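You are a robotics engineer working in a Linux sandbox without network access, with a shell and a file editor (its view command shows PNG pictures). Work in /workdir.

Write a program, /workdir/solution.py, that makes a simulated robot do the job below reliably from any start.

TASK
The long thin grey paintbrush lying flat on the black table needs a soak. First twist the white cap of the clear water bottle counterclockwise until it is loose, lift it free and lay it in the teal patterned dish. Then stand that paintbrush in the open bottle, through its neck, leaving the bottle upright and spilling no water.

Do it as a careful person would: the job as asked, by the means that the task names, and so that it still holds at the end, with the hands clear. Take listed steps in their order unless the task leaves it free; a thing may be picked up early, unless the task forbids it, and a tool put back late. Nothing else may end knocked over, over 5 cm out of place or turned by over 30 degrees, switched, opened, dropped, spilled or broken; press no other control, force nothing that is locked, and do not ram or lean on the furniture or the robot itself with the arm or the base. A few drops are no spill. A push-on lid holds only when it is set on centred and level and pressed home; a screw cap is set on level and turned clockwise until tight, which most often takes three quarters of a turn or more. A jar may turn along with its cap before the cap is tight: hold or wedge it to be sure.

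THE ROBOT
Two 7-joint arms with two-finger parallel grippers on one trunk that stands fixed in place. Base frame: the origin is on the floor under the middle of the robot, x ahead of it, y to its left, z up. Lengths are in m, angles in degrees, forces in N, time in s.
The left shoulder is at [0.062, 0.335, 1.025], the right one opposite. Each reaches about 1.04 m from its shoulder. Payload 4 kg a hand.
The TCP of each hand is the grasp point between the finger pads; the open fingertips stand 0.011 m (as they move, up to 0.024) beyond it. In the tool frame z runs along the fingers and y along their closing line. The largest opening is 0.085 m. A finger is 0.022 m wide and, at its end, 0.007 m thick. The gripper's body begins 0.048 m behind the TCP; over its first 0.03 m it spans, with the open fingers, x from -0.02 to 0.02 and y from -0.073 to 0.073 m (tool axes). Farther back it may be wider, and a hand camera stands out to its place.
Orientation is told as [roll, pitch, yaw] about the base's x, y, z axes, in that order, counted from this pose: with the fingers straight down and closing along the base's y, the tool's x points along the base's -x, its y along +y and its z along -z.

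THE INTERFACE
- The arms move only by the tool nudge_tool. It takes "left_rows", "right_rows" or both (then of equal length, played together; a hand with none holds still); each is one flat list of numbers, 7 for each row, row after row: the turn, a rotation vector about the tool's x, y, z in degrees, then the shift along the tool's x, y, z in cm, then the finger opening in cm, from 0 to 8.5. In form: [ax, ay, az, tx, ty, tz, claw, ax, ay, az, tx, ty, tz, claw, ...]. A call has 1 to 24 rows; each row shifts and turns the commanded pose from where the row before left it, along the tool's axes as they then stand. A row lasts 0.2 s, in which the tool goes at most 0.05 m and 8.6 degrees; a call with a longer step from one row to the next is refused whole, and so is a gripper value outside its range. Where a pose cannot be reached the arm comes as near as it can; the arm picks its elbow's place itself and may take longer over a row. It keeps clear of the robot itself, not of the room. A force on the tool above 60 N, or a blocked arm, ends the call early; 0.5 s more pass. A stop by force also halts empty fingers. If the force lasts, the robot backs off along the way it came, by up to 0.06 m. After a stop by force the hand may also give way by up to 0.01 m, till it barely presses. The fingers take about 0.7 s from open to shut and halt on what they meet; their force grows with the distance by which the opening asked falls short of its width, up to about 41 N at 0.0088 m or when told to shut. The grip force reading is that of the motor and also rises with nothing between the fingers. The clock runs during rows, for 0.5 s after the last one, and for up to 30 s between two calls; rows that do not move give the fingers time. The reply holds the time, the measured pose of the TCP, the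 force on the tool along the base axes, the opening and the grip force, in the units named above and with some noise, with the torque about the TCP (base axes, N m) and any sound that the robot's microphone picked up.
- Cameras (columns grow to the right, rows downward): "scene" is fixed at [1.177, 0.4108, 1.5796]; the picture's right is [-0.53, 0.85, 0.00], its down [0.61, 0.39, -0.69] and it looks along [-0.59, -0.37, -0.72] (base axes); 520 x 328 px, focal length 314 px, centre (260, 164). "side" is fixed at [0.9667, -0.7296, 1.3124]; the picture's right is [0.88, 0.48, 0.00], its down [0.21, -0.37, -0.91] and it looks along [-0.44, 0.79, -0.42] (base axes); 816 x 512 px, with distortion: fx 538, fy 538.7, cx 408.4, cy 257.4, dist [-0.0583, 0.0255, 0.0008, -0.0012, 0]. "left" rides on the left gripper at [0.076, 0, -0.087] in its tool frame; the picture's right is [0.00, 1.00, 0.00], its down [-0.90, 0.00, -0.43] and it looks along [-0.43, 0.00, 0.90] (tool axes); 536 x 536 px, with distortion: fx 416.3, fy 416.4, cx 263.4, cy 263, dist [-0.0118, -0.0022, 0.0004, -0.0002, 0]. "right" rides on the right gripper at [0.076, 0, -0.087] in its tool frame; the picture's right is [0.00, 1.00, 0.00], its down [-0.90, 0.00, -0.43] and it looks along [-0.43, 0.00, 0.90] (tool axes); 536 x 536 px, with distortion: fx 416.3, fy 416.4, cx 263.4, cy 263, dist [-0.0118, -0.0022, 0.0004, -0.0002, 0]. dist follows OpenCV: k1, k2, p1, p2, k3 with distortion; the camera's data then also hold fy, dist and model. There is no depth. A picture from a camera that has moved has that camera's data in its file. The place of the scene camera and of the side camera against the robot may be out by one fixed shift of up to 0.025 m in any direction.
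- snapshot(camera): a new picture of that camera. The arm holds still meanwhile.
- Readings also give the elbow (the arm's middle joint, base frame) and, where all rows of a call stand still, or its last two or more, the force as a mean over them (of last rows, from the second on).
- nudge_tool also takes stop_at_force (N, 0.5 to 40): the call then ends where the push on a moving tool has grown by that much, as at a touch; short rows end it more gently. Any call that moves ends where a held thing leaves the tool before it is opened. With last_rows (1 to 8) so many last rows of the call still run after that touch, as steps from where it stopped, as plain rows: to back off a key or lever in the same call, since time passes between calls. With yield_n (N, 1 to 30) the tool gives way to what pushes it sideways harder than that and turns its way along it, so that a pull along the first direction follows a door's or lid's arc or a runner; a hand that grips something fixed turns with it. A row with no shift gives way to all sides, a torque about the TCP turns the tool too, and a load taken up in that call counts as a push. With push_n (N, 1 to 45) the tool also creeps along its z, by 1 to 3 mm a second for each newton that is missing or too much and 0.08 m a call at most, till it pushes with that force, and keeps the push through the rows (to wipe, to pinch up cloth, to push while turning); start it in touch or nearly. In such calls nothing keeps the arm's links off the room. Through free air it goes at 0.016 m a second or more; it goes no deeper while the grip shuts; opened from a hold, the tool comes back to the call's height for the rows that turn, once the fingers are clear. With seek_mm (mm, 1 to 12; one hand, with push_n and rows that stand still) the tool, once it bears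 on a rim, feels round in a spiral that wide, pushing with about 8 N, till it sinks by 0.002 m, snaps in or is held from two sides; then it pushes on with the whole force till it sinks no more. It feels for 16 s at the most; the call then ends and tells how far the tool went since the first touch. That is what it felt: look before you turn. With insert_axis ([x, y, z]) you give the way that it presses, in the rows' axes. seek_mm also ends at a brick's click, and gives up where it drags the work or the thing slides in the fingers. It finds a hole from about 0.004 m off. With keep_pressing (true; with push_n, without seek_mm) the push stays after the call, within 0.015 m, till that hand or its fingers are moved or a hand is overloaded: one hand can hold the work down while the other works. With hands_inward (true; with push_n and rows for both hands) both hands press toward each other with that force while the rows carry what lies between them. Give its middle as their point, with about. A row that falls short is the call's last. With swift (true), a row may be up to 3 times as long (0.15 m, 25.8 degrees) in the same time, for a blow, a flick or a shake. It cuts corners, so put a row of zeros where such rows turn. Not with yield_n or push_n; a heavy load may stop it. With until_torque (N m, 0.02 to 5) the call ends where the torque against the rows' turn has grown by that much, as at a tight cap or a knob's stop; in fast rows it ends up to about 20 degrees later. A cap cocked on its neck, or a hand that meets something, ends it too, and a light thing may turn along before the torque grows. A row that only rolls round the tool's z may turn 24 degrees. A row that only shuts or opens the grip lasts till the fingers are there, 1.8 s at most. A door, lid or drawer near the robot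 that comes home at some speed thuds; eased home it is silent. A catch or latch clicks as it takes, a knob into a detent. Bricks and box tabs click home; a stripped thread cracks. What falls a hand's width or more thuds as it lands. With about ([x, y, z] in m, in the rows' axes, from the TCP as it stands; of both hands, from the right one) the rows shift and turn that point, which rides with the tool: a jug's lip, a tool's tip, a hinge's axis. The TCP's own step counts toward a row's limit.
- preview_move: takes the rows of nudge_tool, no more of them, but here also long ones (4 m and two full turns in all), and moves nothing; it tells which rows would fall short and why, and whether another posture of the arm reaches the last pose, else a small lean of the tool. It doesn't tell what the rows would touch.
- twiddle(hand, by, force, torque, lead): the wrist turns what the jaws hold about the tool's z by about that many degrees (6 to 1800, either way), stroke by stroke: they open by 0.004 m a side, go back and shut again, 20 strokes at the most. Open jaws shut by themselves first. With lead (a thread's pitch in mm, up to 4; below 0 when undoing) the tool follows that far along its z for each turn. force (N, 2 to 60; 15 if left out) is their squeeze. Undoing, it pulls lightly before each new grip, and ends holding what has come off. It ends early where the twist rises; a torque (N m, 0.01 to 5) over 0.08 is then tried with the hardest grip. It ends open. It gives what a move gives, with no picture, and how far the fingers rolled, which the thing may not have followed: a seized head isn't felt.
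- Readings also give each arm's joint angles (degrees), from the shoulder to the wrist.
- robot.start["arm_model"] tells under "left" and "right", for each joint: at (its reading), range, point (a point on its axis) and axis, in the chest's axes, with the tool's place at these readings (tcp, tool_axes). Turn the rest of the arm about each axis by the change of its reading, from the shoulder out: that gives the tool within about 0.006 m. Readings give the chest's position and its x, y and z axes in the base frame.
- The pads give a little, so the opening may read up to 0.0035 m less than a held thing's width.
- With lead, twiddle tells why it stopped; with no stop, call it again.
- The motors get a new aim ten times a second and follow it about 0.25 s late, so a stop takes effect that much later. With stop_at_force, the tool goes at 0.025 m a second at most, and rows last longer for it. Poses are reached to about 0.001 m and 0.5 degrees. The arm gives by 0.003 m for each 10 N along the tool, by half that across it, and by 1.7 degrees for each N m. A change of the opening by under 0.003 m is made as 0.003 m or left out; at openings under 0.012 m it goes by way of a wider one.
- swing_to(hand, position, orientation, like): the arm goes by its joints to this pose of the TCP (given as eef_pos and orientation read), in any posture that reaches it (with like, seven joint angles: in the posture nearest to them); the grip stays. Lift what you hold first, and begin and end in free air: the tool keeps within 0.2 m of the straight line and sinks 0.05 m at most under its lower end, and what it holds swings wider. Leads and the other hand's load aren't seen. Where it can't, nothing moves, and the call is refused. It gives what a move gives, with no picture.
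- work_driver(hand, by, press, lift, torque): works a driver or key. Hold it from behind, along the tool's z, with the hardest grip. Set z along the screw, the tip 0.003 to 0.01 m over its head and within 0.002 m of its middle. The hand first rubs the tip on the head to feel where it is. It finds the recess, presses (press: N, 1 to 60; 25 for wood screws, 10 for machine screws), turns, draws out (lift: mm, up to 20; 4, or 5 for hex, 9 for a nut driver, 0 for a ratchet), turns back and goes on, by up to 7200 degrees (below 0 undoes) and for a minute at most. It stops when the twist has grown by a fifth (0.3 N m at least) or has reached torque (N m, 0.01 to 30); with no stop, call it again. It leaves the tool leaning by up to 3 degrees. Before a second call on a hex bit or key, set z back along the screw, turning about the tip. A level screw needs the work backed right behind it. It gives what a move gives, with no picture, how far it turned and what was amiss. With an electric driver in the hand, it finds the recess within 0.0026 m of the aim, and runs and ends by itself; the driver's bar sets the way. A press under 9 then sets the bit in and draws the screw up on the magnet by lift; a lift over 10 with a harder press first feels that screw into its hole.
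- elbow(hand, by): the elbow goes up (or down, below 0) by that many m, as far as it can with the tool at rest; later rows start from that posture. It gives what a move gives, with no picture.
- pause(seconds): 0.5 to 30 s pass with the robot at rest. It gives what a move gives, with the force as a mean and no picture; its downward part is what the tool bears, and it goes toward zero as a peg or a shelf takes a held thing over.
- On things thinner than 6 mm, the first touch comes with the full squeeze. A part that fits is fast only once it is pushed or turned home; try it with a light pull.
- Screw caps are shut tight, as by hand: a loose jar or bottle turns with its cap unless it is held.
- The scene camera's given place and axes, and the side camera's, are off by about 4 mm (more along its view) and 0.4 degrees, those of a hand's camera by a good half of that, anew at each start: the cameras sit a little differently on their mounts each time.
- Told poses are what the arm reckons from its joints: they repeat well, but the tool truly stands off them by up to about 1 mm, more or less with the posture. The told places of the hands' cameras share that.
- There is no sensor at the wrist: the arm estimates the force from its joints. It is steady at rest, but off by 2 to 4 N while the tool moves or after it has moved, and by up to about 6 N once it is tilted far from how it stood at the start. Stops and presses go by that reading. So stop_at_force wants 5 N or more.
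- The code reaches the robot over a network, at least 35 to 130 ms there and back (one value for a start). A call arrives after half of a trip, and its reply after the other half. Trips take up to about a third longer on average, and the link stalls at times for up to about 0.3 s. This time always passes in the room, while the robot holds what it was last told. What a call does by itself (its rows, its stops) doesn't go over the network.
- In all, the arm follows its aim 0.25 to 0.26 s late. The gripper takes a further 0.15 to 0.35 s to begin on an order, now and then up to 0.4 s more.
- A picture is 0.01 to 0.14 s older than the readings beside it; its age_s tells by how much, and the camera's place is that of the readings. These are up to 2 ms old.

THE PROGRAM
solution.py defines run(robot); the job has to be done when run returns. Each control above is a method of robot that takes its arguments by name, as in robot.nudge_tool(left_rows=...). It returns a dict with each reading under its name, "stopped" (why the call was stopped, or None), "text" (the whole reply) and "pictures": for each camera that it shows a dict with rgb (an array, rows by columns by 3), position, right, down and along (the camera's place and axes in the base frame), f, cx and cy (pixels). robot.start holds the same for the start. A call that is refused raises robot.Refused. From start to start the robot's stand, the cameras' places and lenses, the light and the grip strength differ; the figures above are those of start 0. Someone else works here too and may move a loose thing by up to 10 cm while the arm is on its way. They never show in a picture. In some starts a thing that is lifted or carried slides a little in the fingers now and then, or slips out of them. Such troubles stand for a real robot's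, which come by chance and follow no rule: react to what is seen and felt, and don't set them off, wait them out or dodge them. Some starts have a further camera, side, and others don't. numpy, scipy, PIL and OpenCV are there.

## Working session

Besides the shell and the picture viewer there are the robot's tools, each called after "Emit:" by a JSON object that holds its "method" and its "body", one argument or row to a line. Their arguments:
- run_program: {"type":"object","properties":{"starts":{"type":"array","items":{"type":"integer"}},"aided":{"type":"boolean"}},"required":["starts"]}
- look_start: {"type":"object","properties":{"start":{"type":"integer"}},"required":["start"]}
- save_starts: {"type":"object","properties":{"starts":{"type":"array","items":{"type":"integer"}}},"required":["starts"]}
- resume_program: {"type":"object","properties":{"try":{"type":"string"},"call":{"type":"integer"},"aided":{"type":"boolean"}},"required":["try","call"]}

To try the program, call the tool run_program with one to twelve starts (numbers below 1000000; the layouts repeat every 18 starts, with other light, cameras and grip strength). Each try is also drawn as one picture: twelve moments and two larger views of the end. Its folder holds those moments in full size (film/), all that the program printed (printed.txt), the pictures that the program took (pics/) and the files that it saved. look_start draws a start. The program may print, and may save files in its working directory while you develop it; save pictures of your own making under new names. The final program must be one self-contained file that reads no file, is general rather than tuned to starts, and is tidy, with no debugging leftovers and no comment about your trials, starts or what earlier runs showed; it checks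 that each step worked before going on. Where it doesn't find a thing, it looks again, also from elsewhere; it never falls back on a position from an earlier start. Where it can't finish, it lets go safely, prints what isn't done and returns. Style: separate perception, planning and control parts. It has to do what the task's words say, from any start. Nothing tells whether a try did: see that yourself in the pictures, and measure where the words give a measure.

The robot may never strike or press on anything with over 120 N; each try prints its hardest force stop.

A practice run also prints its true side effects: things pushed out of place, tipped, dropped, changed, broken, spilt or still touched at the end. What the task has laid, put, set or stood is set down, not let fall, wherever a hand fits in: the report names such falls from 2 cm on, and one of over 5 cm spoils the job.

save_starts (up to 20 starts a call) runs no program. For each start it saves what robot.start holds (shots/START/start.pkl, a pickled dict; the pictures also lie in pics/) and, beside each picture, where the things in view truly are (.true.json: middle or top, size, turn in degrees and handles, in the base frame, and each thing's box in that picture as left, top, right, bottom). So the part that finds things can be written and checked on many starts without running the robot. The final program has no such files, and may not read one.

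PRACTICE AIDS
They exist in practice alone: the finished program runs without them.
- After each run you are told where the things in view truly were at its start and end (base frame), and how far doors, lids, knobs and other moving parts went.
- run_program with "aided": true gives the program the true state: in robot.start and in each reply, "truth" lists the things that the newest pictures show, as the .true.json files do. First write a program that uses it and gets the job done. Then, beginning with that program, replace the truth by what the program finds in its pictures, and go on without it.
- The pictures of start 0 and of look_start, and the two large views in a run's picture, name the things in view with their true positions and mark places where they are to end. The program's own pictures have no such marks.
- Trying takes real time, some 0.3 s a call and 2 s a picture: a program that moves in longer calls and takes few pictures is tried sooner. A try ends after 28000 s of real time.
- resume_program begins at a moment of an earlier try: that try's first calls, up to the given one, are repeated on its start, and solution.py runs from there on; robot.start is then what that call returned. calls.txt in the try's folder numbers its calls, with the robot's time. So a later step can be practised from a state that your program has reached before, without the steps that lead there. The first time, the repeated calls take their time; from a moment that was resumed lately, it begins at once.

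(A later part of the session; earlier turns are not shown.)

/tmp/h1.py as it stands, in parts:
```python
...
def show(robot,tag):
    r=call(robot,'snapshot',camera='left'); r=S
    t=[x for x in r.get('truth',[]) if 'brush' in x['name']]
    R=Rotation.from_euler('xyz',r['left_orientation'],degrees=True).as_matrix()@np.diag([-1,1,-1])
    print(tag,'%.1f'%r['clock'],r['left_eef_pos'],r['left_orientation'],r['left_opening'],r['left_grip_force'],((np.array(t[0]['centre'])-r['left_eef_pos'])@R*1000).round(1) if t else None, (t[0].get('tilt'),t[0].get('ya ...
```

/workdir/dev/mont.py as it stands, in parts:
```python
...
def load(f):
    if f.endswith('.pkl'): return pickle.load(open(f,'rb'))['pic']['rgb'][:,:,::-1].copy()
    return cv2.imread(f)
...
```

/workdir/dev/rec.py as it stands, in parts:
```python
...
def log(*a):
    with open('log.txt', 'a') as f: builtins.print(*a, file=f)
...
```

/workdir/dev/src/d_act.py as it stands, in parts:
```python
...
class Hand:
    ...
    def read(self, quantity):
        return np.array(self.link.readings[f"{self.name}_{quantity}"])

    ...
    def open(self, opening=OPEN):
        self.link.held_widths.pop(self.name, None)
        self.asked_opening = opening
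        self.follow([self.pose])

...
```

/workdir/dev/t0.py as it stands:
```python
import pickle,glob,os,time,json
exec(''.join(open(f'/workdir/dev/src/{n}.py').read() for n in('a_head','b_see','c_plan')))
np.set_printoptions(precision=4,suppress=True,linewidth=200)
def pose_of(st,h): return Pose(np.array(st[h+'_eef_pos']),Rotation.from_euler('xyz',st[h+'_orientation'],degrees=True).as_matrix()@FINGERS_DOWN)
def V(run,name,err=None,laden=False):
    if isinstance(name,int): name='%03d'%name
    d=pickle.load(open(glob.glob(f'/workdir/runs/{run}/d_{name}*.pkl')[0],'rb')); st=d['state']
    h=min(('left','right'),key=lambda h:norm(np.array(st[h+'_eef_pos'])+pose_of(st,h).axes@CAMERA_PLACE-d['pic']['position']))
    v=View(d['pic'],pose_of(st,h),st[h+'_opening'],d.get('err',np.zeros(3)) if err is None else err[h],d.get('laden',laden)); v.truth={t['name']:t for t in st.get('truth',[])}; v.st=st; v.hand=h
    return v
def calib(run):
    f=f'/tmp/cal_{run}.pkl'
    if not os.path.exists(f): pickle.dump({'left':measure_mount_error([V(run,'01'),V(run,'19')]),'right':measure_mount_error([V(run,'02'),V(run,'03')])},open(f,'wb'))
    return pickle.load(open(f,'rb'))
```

```bash
cd /workdir; grep -H "left the tool" runs/019_start*/log.txt | sed 's/ F \[.*T \[[^]]*\]//; s/Lz [0-9.]*//; s/runs.019_//; s/q \[[^]]*\]//' | cut -c1-150; cat > /tmp/last.py <<'EOF'
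import sys; exec(open('/workdir/dev/t0.py').read())
ims=[]
for a in sys.argv[2:]:
    run,key=a.split(':'); L=[l for l in open(f'/workdir/runs/{run}/log.txt') if l.strip().startswith('pic') and key in l]
    n=int(L[-1].split()[1]); d=pickle.load(open(f'/workdir/runs/{run}/d_%03d.pkl'%n,'rb')); im=np.ascontiguousarray(np.asarray(d['pic']['rgb'],np.uint8)[...,::-1]); cv2.putText(im,run[4:]+'/%d'%n,(5,25),0,0.8,(0,255,255),2); ims.append(im)
c=int(sys.argv[1])
while len(ims)%c: ims.append(np.zeros_like(ims[0]))
cv2.imwrite('/tmp/show.png',np.vstack([np.hstack(ims[i:i+c]) for i in range(0,len(ims),c)]))
EOF
python3 /tmp/last.py 3 019_start26:measure_brush 019_start29:measure_brush 019_start34:measure_brush
```

```text
start34/log.txt:87 159 lift_brush nudge l 17 [0.6083, 0.3243, 0.819] 0.0   stopped in row 7 (left hand): the held thing left the tool; the commanded p
start34/log.txt:150 269 lift_brush nudge l 24 [0.6039, 0.3155, 0.8198] 0.0   stopped in row 8 (left hand): the held thing left the tool; the commanded
start34/log.txt:190 344 lift_brush>lift_brush nudge l 18 [0.6922, -0.014, 1.1303] 0.0   stopped in row 12 (left hand): the held thing left the tool; t
start35/log.txt:88 156 lift_brush nudge l 8 [0.6729, 0.3356, 0.9824] 0.0   stopped in row 8 (left hand): the held thing left the tool; the commanded p
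start36/log.txt:89 162 lift_brush nudge l 24 [0.6555, 0.3718, 0.8167] 0.0   stopped in row 6 (left hand): the held thing left the tool; the commanded 
start36/log.txt:197 358 lift_brush>lift_brush nudge l 24 [0.6503, 0.2043, 0.9113] 0.0   stopped in row 24 (left hand): the held thing left the tool; t
```

View /tmp/show.png

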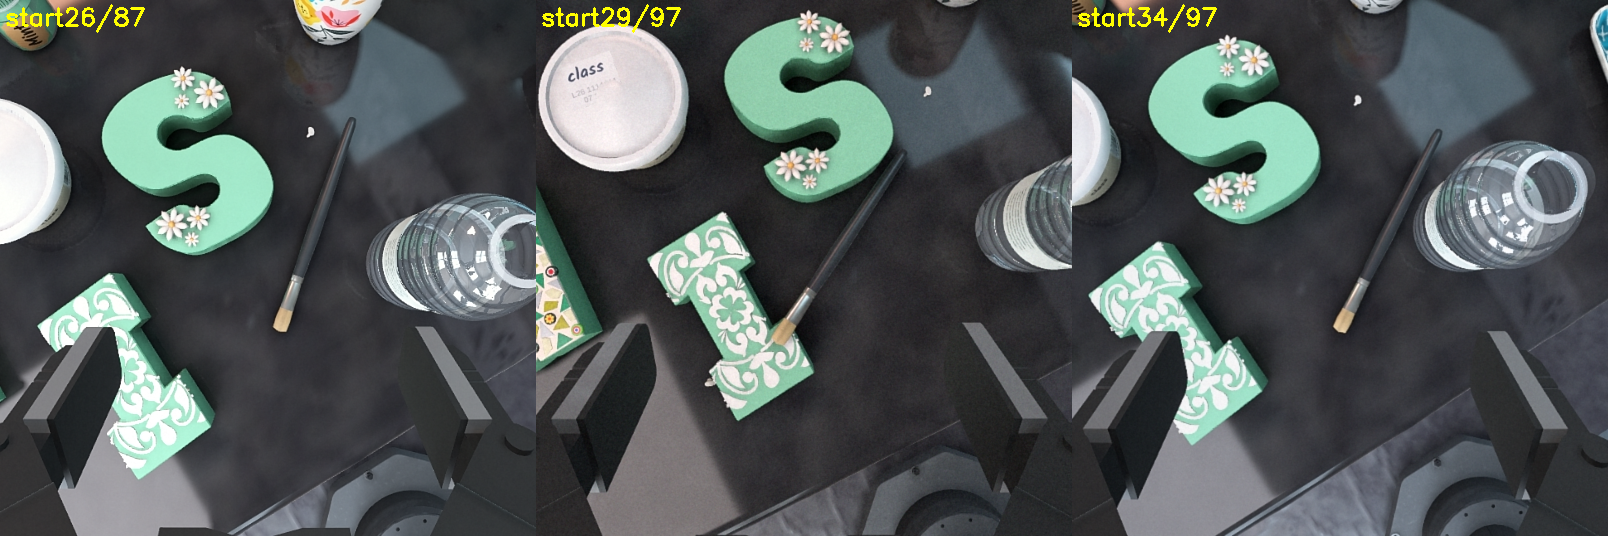

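```bash
cd /workdir/dev; ls; wc -l src/*; cat build.sh; cat src/a_head.py
```

```text
base.py
build.sh
e1.py
e2.py
e3.py
e4.py
h_drop.py
ik1.py
ik2.py
mont.py
rec.py
src
t0.py
t1.py
t2.py
t3.py
t4.py
t5.py
v1.py
v2.py
  127 src/a_head.py
  371 src/b_see.py
  311 src/c_plan.py
  131 src/d_act.py
  449 src/e_job.py
 1389 total
#!/bin/bash
# build.sh [harness files...]  -> /workdir/solution.py
cd /workdir/dev; cat src/a_head.py src/b_see.py src/c_plan.py src/d_act.py src/e_job.py "$@" > ../solution.py
"""Unscrew a water bottle's cap, lay it in the dish and stand a paintbrush in the bottle.

The parts, in order: shapes and geometry, perception (hand cameras only), planning, control, and the job itself.
Lengths are in m and angles in degrees; places are in the base frame unless a name says otherwise.
"""
from collections import namedtuple
from itertools import combinations, product

import cv2
import numpy as np
from scipy.optimize import least_squares
from scipy.spatial.transform import Rotation

# ----------------------------------------------------------------------------------------------------------------------
# Shapes and geometry
# ----------------------------------------------------------------------------------------------------------------------

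CAP_RADIUS = 0.0141                 # of its flat top
CAP_HEIGHT = 0.039
CAPPED_HEIGHT = 0.213               # the bottle with its cap on
BOTTLE_HEIGHT = 0.185
BOTTLE_RADIUS = 0.0375
WAIST_HEIGHT = 0.080
RING_HEIGHT = 0.170                 # the pale ring round the neck
RING_RADIUS = 0.0156
DISH_SIZE = (0.205, 0.100)
DISH_FLOOR = 0.005
BRUSH_LENGTH = 0.200
BRUSH_RADIUS = 0.0055
TUFT = 0.010                        # from the brush's tip to the middle of its bristles

OPEN = 0.085
CAMERA_PLACE = np.array([0.076, 0.0, -0.087])       # in the tool frame
CAMERA_SIGHT = np.array([-0.43, 0.0, 0.903])
PAD_HALF_WIDTH = 0.013
PAD_FACE = (0.0052, -0.0300, 0.0045)                # a pad's pale edge, hand open: thickness, first and last z

FINGER_HALF_WIDTH = 0.011
SHOULDER = np.array([0.062, 0.335, 1.025])          # the left one
SHOULDER_TO_WRIST, WRIST_TO_TCP = 0.725, 0.31

UP = np.array([0.0, 0.0, 1.0])
FINGERS_DOWN = np.diag([-1.0, 1.0, -1.0])

Pose = namedtuple("Pose", "place axes")
Brush = namedtuple("Brush", "tuft along")           # the bristles' middle, and the way from there up the handle
Dish = namedtuple("Dish", "middle along")
Hold = namedtuple("Hold", "point hang length")      # in the tool frame: the brush's gripped point, way and length to the tip
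Grasp = namedtuple("Grasp", "arm pose hold heading spot")   # the brush is turned upright over the spot


class Trouble(Exception):
    """A step of the job cannot be finished."""


def norm(v):
    return float(np.linalg.norm(v))


def unit(v):
    return v / np.linalg.norm(v, axis=-1, keepdims=True)


def level(v):
    return np.array([v[0], v[1], 0.0])


def at_height(point, z):
    return np.array([point[0], point[1], z])


def heading_of(v):
    return float(np.degrees(np.arctan2(v[1], v[0])))


def towards(heading):
    a = np.radians(heading)
    return np.stack([np.cos(a), np.sin(a), np.zeros_like(a)], axis=-1)


def turn(axis, degrees):
    return cv2.Rodrigues(np.radians(degrees) * np.asarray(axis, float))[0]


def turn_between(axes_a, axes_b):
    """The rotation vector, in degrees about the first frame's axes, that leads to the second frame."""
    return np.degrees(Rotation.from_matrix(axes_a.T @ axes_b).as_rotvec())


def angle_between(u, v):
    return float(np.degrees(np.arccos(np.clip(unit(u) @ unit(v), -1, 1))))


def tool_axes(heading, tilt):
    """Fingers lifted by `tilt` from straight down towards `heading`, closing level, the camera on top."""
    t = np.radians(tilt)
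    x = np.cos(t) * towards(heading) + np.sin(t) * UP
    z = np.sin(t) * towards(heading) - np.cos(t) * UP
    return np.column_stack([x, np.cross(z, x), z])


def shifted(pose, shift):
    return Pose(pose.place + shift, pose.axes)


def fingertip(opening):
    """How far the fingertips stand beyond the TCP."""
    return 0.024 - 0.013 * (opening / OPEN) ** 2.5


def along_brush(brush, from_tip):
    return brush.tuft + brush.along * (from_tip - TUFT)


def held_brush(pose, hold):
    """Where a held brush's gripped point and tuft are."""
    grip = pose.place + pose.axes @ hold.point
    return grip, grip + pose.axes @ hold.hang * (hold.length - TUFT)


def inside_dish(dish, points):
    """How far the points lie within the dish's outline, seen from above; below zero outside it."""
    offsets = points - dish.middle
    return np.minimum(DISH_SIZE[0] / 2 - np.abs(offsets @ dish.along),
                      DISH_SIZE[1] / 2 - np.abs(offsets @ np.cross(UP, dish.along)))
```

```bash
cd /workdir/dev; cat src/c_plan.py
```

```text
# ----------------------------------------------------------------------------------------------------------------------
# Planning
# ----------------------------------------------------------------------------------------------------------------------

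Pace = namedtuple("Pace", "step turn")              # the most that one row goes
LONGEST_ROW = Pace(0.045, 8.0)
BRISK, STEADY, SLOW, CREEP = Pace(0.04, 7.0), Pace(0.02, 5.0), Pace(0.01, 3.0), Pace(0.003, 2.0)

TRAVEL_HEIGHT = CAPPED_HEIGHT + 0.035               # of the TCP over the table, clear of all that stands there
CARRY_HEIGHT = 0.060                                # of the brush over the table, clear of the flat things there
HOVER = 0.048                                       # over a grip of the brush: the fingertips still clear those things
CAP_GRIP_DEPTH = 0.012                              # of the TCP under the cap's top
CAP_OPENING, BRUSH_OPENING = 0.055, 0.024
THREAD_PITCH = 0.004


class Arm:
    """One arm's kinematics."""

    def __init__(self, name, readings):
        model = readings["arm_model"][name]
        chest, axes = np.array(readings["chest position"]), np.array(readings["chest axes"]).T
        self.name, self.side = name, 1 if name == "left" else -1
        self.shoulder = SHOULDER * [1, self.side, 1]
        self.model_joints = np.array(model["at"])
        self.model_tool = Pose(chest + axes @ model["tcp"], axes @ np.array(model["tool_axes"]).T)
        self.hinges = list(zip(unit(np.array(model["axis"])) @ axes.T, chest + np.array(model["point"]) @ axes.T))
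        self.lowest, self.highest = (np.array(model["range"]) + [5, -5]).T
        self.lowest[3] = 20

    def bearing(self, point):
        return heading_of(point - self.shoulder)

    def _to_wrist(self, pose):
        return pose.place - WRIST_TO_TCP * pose.axes[:, 2] - self.shoulder

    def could_work_at(self, point):
        return norm(level(point - self.shoulder)) < 0.93

    def near_enough(self, pose):
        return norm(self._to_wrist(pose)) < SHOULDER_TO_WRIST

    def _relaxed(self, pose):
        """Roughly the posture for a pose with the elbow up and no twist in the arm."""
        wrist = self._to_wrist(pose)
        elbow = 2 * np.degrees(np.arccos(norm(wrist) / SHOULDER_TO_WRIST))
        upper_arm = angle_between(wrist, UP) - 0.4 * elbow
        return np.array([heading_of(wrist), upper_arm, 0, elbow, 0,
                         angle_between(pose.axes[:, 2], UP) - upper_arm - elbow, 0])

    def _tool(self, joints):
        """The tool's pose at these joint angles, and how it moves with each of them."""
        turned, moved, hinges = np.eye(3), np.zeros(3), []
        for (axis, point), angle in zip(self.hinges, joints - self.model_joints):
            hinges.append((turned @ axis, turned @ point + moved))
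            step = turn(axis, angle)
            turned, moved = turned @ step, moved + turned @ (point - step @ point)
        pose = Pose(turned @ self.model_tool.place + moved, turned @ self.model_tool.axes)
        axes, points = np.array(hinges).swapaxes(0, 1)
        return pose, np.vstack([np.cross(axes, pose.place - points).T, 0.3 * axes.T])

    def posture(self, pose, near=None):
        """Joint angles for a pose, near the given ones or else near a relaxed posture; None if it is out of reach."""
        if not self.near_enough(pose):
            return None
        joints = np.clip(self._relaxed(pose) if near is None else near, self.lowest, self.highest)
        for _ in range(40):
            now, jacobian = self._tool(joints)
            miss = np.r_[pose.place - now.place, 0.3 * now.axes @ np.radians(turn_between(now.axes, pose.axes))]
            if norm(miss) < 0.0005:
                return joints
            step = np.degrees(jacobian.T @ np.linalg.solve(jacobian @ jacobian.T + 1e-4 * np.eye(6), miss))
            joints = np.clip(joints + step * min(1, 15 / np.abs(step).max()), self.lowest, self.highest)
        return None

    def reaches(self, *poses):
        return all(self.posture(pose) is not None for pose in poses)

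    def follow(self, poses, joints):
        """The joint angles after going through the poses; None if the arm cannot keep to them."""
        for pose in poses[2:-1:3] + poses[-1:]:
            joints = self.posture(pose, joints)
            if joints is None:
                break
        return joints


def path(start, goal, pace, long_way=False):
    """Poses along a straight line, the fingers swinging the short way while the hand rolls about them."""
    swing = angle_between(start.axes[:, 2], goal.axes[:, 2])
    hinge = unit(np.cross(start.axes[:, 2], goal.axes[:, 2])) if swing > 0.001 else UP
    roll = turn_between(turn(hinge, swing) @ start.axes, goal.axes)[2]
    if long_way:
        roll -= np.copysign(360, roll)
    count = int(max(norm(goal.place - start.place) / pace.step, np.hypot(swing, roll) / pace.turn)) + 1
    return [Pose(start.place + t * (goal.place - start.place), turn(hinge, t * swing) @ start.axes @ turn(UP, t * roll))
            for t in np.arange(1, count + 1) / count]


def in_rows(start, poses):
    """The poses, with more put between them wherever the step would be too long for one row."""
    return [pose for a, b in zip([start] + poses, poses) for pose in path(a, b, LONGEST_ROW)]


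def route(arm, joints, start, goal, pace, adjust=lambda pose: pose):
    """A path that rolls the way the wrist allows, with the joint angles at its end: None if neither way does."""
    ways = [in_rows(start, [adjust(pose) for pose in path(start, goal, pace, long_way)]) for long_way in (False, True)]
    for poses in ways if angle_between(start.axes[:, 1], goal.axes[:, 1]) > 30 else ways[:1]:
        end = arm.follow(poses, joints)
        if end is not None:
            return poses, end
    return ways[0], None


def backed(pose, z):
    """The pose drawn back along its fingers, which point downward, till it is at height z."""
    return shifted(pose, pose.axes[:, 2] * (z - pose.place[2]) / pose.axes[2, 2])


def rest_pose(arm):
    return Pose(arm.shoulder + [0.55, 0.02 * arm.side, 0.13], tool_axes(0, 30))


def lookouts(arm):
    """High poses from which the hand's camera covers, between them, its side and the middle of the work top."""
    for ahead, aside, tilt in ((0.66, 0.2, 30), (0.66, 0.0, 30), (0.62, 0.45, 30), (0.76, 0.3, 45), (0.76, 0.05, 45)):
        place = np.array([ahead, arm.side * aside, arm.shoulder[2] + 0.13])
        yield Pose(place, tool_axes(arm.bearing(place), tilt))


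def camera_over(target, height, heading, tilt, above_centre=0):
    """The pose whose camera is `height` over the target and shows it that many degrees above the picture's centre."""
    axes = tool_axes(heading, tilt)
    sight = axes @ turn([0, 1, 0], above_centre) @ CAMERA_SIGHT
    return Pose(target + sight * height / sight[2] - axes @ CAMERA_PLACE, axes)


def first_reachable(arm, poses, purpose):
    for pose in poses:
        if arm.reaches(pose):
            return pose
    raise Trouble(f"the {arm.name} hand cannot reach far enough to {purpose}")


def viewpoint(arm, target, height, above_centre=0):
    poses = (camera_over(target, height, arm.bearing(target), tilt, above_centre) for tilt in (28, 36, 44, 52, 60))
    return first_reachable(arm, poses, "look")


def side_views(arm, ring):
    """Poses that show the neck and what hangs over it; all but the first leave room for the other hand to come down."""
    poses = (camera_over(ring + 0.04 * UP, 0.126, arm.bearing(ring) - arm.side * aside, 80)
             for aside in (5, 55, 40, 68, 30))
    return [pose for pose in poses if arm.reaches(pose)]


def clear_of_bottle(pose, opening, foot):
    """Whether the hand, as a row of balls, stays off the bottle at this pose and on its way there along the fingers."""
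    half = opening / 2
    balls = np.array([(0, 0, -0.1, 0.045), (0, 0, -0.15, 0.05), (0, 0, -0.2, 0.055), (0.076, 0, -0.095, 0.032)]
                     + [(0, side * y, z, radius) for side in (-1, 1) for y, z, radius in
                        ((half + 0.001, 0.012, 0.013), (half + 0.008, -0.02, 0.019), (half / 2 + 0.028, -0.055, 0.024))])
    middles = pose.place + (balls[:, :3] - np.arange(0, 0.2, 0.02)[:, None, None] * UP) @ pose.axes.T - foot
    undersides = middles[..., 2] - 0.7 * balls[:, 3]
    outline = np.interp(undersides, [0.135, RING_HEIGHT, BOTTLE_HEIGHT + 0.01, BOTTLE_HEIGHT + 0.02],
                        [BOTTLE_RADIUS, 0.018, 0.018, -0.1])
    return bool(np.all(np.linalg.norm(middles[..., :2], axis=-1) > outline + balls[:, 3] + 0.004))


def bottle_approach(arm, foot):
    """A level hand's way to the bottle's waist: high up, waiting, near and round it."""
    for aside in (5, 15, 25, 35):
        heading = arm.bearing(foot) - arm.side * aside
        grip = Pose(foot + WAIST_HEIGHT * UP, tool_axes(heading, 88))
        waiting, near = shifted(grip, 0.05 * UP - 0.16 * grip.axes[:, 2]), shifted(grip, -0.08 * grip.axes[:, 2])
        high = Pose(waiting.place + 0.19 * UP, tool_axes(heading, 68))
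        if arm.reaches(high, waiting, grip, *path(high, waiting, BRISK)):
            return high, waiting, near, grip
    raise Trouble("the bottle is out of reach")


def cap_stroke(arm, top):
    """Poses that turn the cap counterclockwise about its own axis and rise with its thread."""
    for tilt, span in ((32, 100), (38, 100), (44, 100), (44, 70), (52, 70), (52, 50)):
        poses = [Pose(top + (THREAD_PITCH * angle / 360 - CAP_GRIP_DEPTH) * UP,
                      tool_axes(arm.bearing(top) - span / 2 + angle, tilt)) for angle in np.linspace(0, span, 17)]
        if arm.reaches(shifted(poses[0], 0.06 * UP), shifted(poses[-1], 0.06 * UP)):
            return poses
    raise Trouble("the cap is out of reach")


def cap_laying(arm, spot, foot, tilt):
    """The pose at which the cap, held as it came off, stands on the spot."""
    place = spot + (CAP_HEIGHT - CAP_GRIP_DEPTH) * UP
    poses = (Pose(place, tool_axes(arm.bearing(spot) + aside, tilt + more))
             for more in (0, 10, 20) for aside in (10, -15, 35, -40))
    return first_reachable(arm, (pose for pose in poses if clear_of_bottle(pose, CAP_OPENING, foot)), "lay the cap")


def cap_grasp(arm, middle, heading, table, foot, dish):
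    """A pose round a loose cap: square to it if can be, with the fingers clear of the dish's rim."""
    def awkwardness(pose):
        askew = (heading_of(pose.axes[:, 1]) - heading + 45) % 90 - 45
        fingers = middle + np.outer([-1, 1], pose.axes[:, 1]) * (CAP_OPENING / 2 + 0.003)
        on_rim = np.maximum(0.014 - np.abs(inside_dish(dish, fingers) - 0.003), 0).sum()
        return abs(askew) + 5000 * on_rim + angle_between(pose.axes[:, 2], -UP)

    choices = (tool_axes(arm.bearing(middle) + aside, tilt) for tilt in (15, 25, 35, 45) for aside in range(-60, 61, 8))
    poses = (Pose(at_height(middle, table + 0.019) - 0.014 * axes[:, 2], axes) for axes in choices)
    usable = (pose for pose in sorted(poses, key=awkwardness) if clear_of_bottle(pose, CAP_OPENING, foot))
    return first_reachable(arm, usable, "pick up the cap")


def hanging_pose(hold, heading, tip):
    """The pose at which the held brush hangs straight down with its tip at `tip`, the fingers along `heading`."""
    forward = unit(UP - hold.hang * hold.hang[2])
    in_tool = np.array([hold.hang, forward, np.cross(hold.hang, forward)])
    axes = np.column_stack([-UP, towards(heading), np.cross(-UP, towards(heading))]) @ in_tool
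    return Pose(tip - axes @ (hold.point + hold.hang * hold.length), axes)


def standing_pose(hold, heading, foot):
    """As deep as the brush can be put into the bottle: to the bottom, or till the fingers are just over the mouth."""
    pose = hanging_pose(hold, heading, foot + 0.002 * UP)
    corners = np.array([(x, 0, z) for x in (-FINGER_HALF_WIDTH, FINGER_HALF_WIDTH) for z in (-0.006, fingertip(0))])
    underside = pose.place[2] + (corners @ pose.axes[2]).min()
    return shifted(pose, max(0, foot[2] + BOTTLE_HEIGHT + 0.002 - underside) * UP)


def kept_clear(hold, foot):
    """A rule for poses that raises them till the held brush clears what lies on the table and, near it, the bottle."""
    in_tool = hold.point + np.outer(hold.length - np.linspace(0, BRUSH_LENGTH, 5), hold.hang)

    def raised(pose):
        brush = pose.place + in_tool @ pose.axes.T - foot
        lowest = np.interp(np.linalg.norm(brush[:, :2], axis=1), [0.12, 0.27], [BOTTLE_HEIGHT + 0.02, CARRY_HEIGHT])
        return shifted(pose, max(0, np.max(lowest - brush[:, 2])) * UP)

    return raised


def brush_carry(grasp, foot, joints):
    """The way from the table to over the neck, or None if the arm cannot keep to it. The brush stays low, where a fall
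    does least harm, while it is turned upright over the grasp's spot."""
    raised = kept_clear(grasp.hold, foot)
    poses = path(grasp.pose, backed(grasp.pose, raised(grasp.pose).place[2]), Pace(0.015, 3.0))
    upright = hanging_pose(grasp.hold, grasp.heading, grasp.spot)
    over = hanging_pose(grasp.hold, grasp.heading, foot + (BOTTLE_HEIGHT + 0.025) * UP)
    for goal in (Pose(at_height(upright.place, poses[-1].place[2]), upright.axes), over):
        leg, joints = route(grasp.arm, joints, poses[-1], goal, STEADY, raised)
        if joints is None:
            return None
        poses += leg
    return poses if grasp.arm.posture(standing_pose(grasp.hold, grasp.heading, foot), joints) is not None else None


def brush_grip(brush, from_end, flip, pitch, lean):
    """The fingertips round the handle, pitched towards the tuft and leaning about the brush, and the hold they get."""
    across = unit(np.cross(UP, brush.along))
    down = np.cross(across, brush.along)
    square = np.column_stack([-flip * brush.along, np.cross(down, -flip * brush.along), down])
    axes = turn(brush.along, lean) @ turn(across, pitch) @ square
    tuftward, downward = -brush.along @ axes, down @ axes
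    x = 0.8 * FINGER_HALF_WIDTH * np.clip(downward[0] / 0.5, -1, 1)
    lowest = FINGER_HALF_WIDTH * abs(downward[0]) + fingertip(0) * downward[2]
    point = np.array([x, 0, (lowest - BRUSH_RADIUS - x * downward[0]) / downward[2]])
    length = BRUSH_LENGTH - from_end
    return Pose(along_brush(brush, length) - axes @ point, axes), Hold(point, tuftward, length)


def brush_grips(arms, brush, stations, foot, failed):
    """The grips that an arm can reach from its rest, the plainest first, each with that arm and its joint angles."""
    def awkwardness(choice):
        arm, from_end, flip, pitch, lean = choice
        far = norm(level(along_brush(brush, BRUSH_LENGTH - from_end) - arm.shoulder))
        return abs(pitch - 2) / 12 + (lean / 6) ** 2 + 25 * abs(from_end - stations[0]) - flip / 4 + 3 * far

    stations = [from_end for from_end in stations
                if all(norm(along_brush(brush, BRUSH_LENGTH - from_end) - place) > 0.015 for place in failed)]
    choices = product(arms, stations, (1, -1), range(-40, 50, 10), (0, 5, -5, 10, -10, 15, -15))
    for arm, *grip in sorted(choices, key=awkwardness):
        pose, rest = brush_grip(brush, *grip)[0], rest_pose(arm)
        if arm.near_enough(pose) and clear_of_bottle(pose, BRUSH_OPENING, foot):
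            joints = route(arm, arm.posture(rest), rest, backed(pose, foot[2] + TRAVEL_HEIGHT), BRISK)[1]
            joints = None if joints is None else arm.posture(pose, joints)
            if joints is not None:
                yield grip, arm, joints


def brush_grasp(arms, brush, foot, failed):
    """A grasp of the handle's end from which an arm can go on to stand the brush in the bottle; None if none will do."""
    middle = along_brush(brush, BRUSH_LENGTH / 2)
    for grip, arm, joints in brush_grips(arms, brush, [0.012], foot, failed):
        for spot, aside in product((middle, (middle + foot) / 2), (24, 5, 40)):
            grasp = Grasp(arm, *brush_grip(brush, *grip), arm.bearing(foot) - arm.side * aside, spot)
            if brush_carry(grasp, foot, joints) is not None:
                return grasp
    return None


def brush_transfer(arms, brush, target, foot, failed):
    """How to lay a brush that lies awkwardly as `target` lies: the arm, its hold and its poses at both places."""
    for grip, arm, joints in brush_grips(arms, brush, [0.09, 0.06, 0.12, 0.035, 0.15], foot, failed):
        (start, hold), (goal, _) = brush_grip(brush, *grip), brush_grip(target, *grip)
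        raised = kept_clear(hold, foot)
        joints = route(arm, joints, raised(start), goal, STEADY, raised)[1] if arm.near_enough(goal) else None
        if joints is not None and arm.posture(goal, joints) is not None:
            return arm, hold, start, goal
    raise Trouble("no hand can get at the brush")
```

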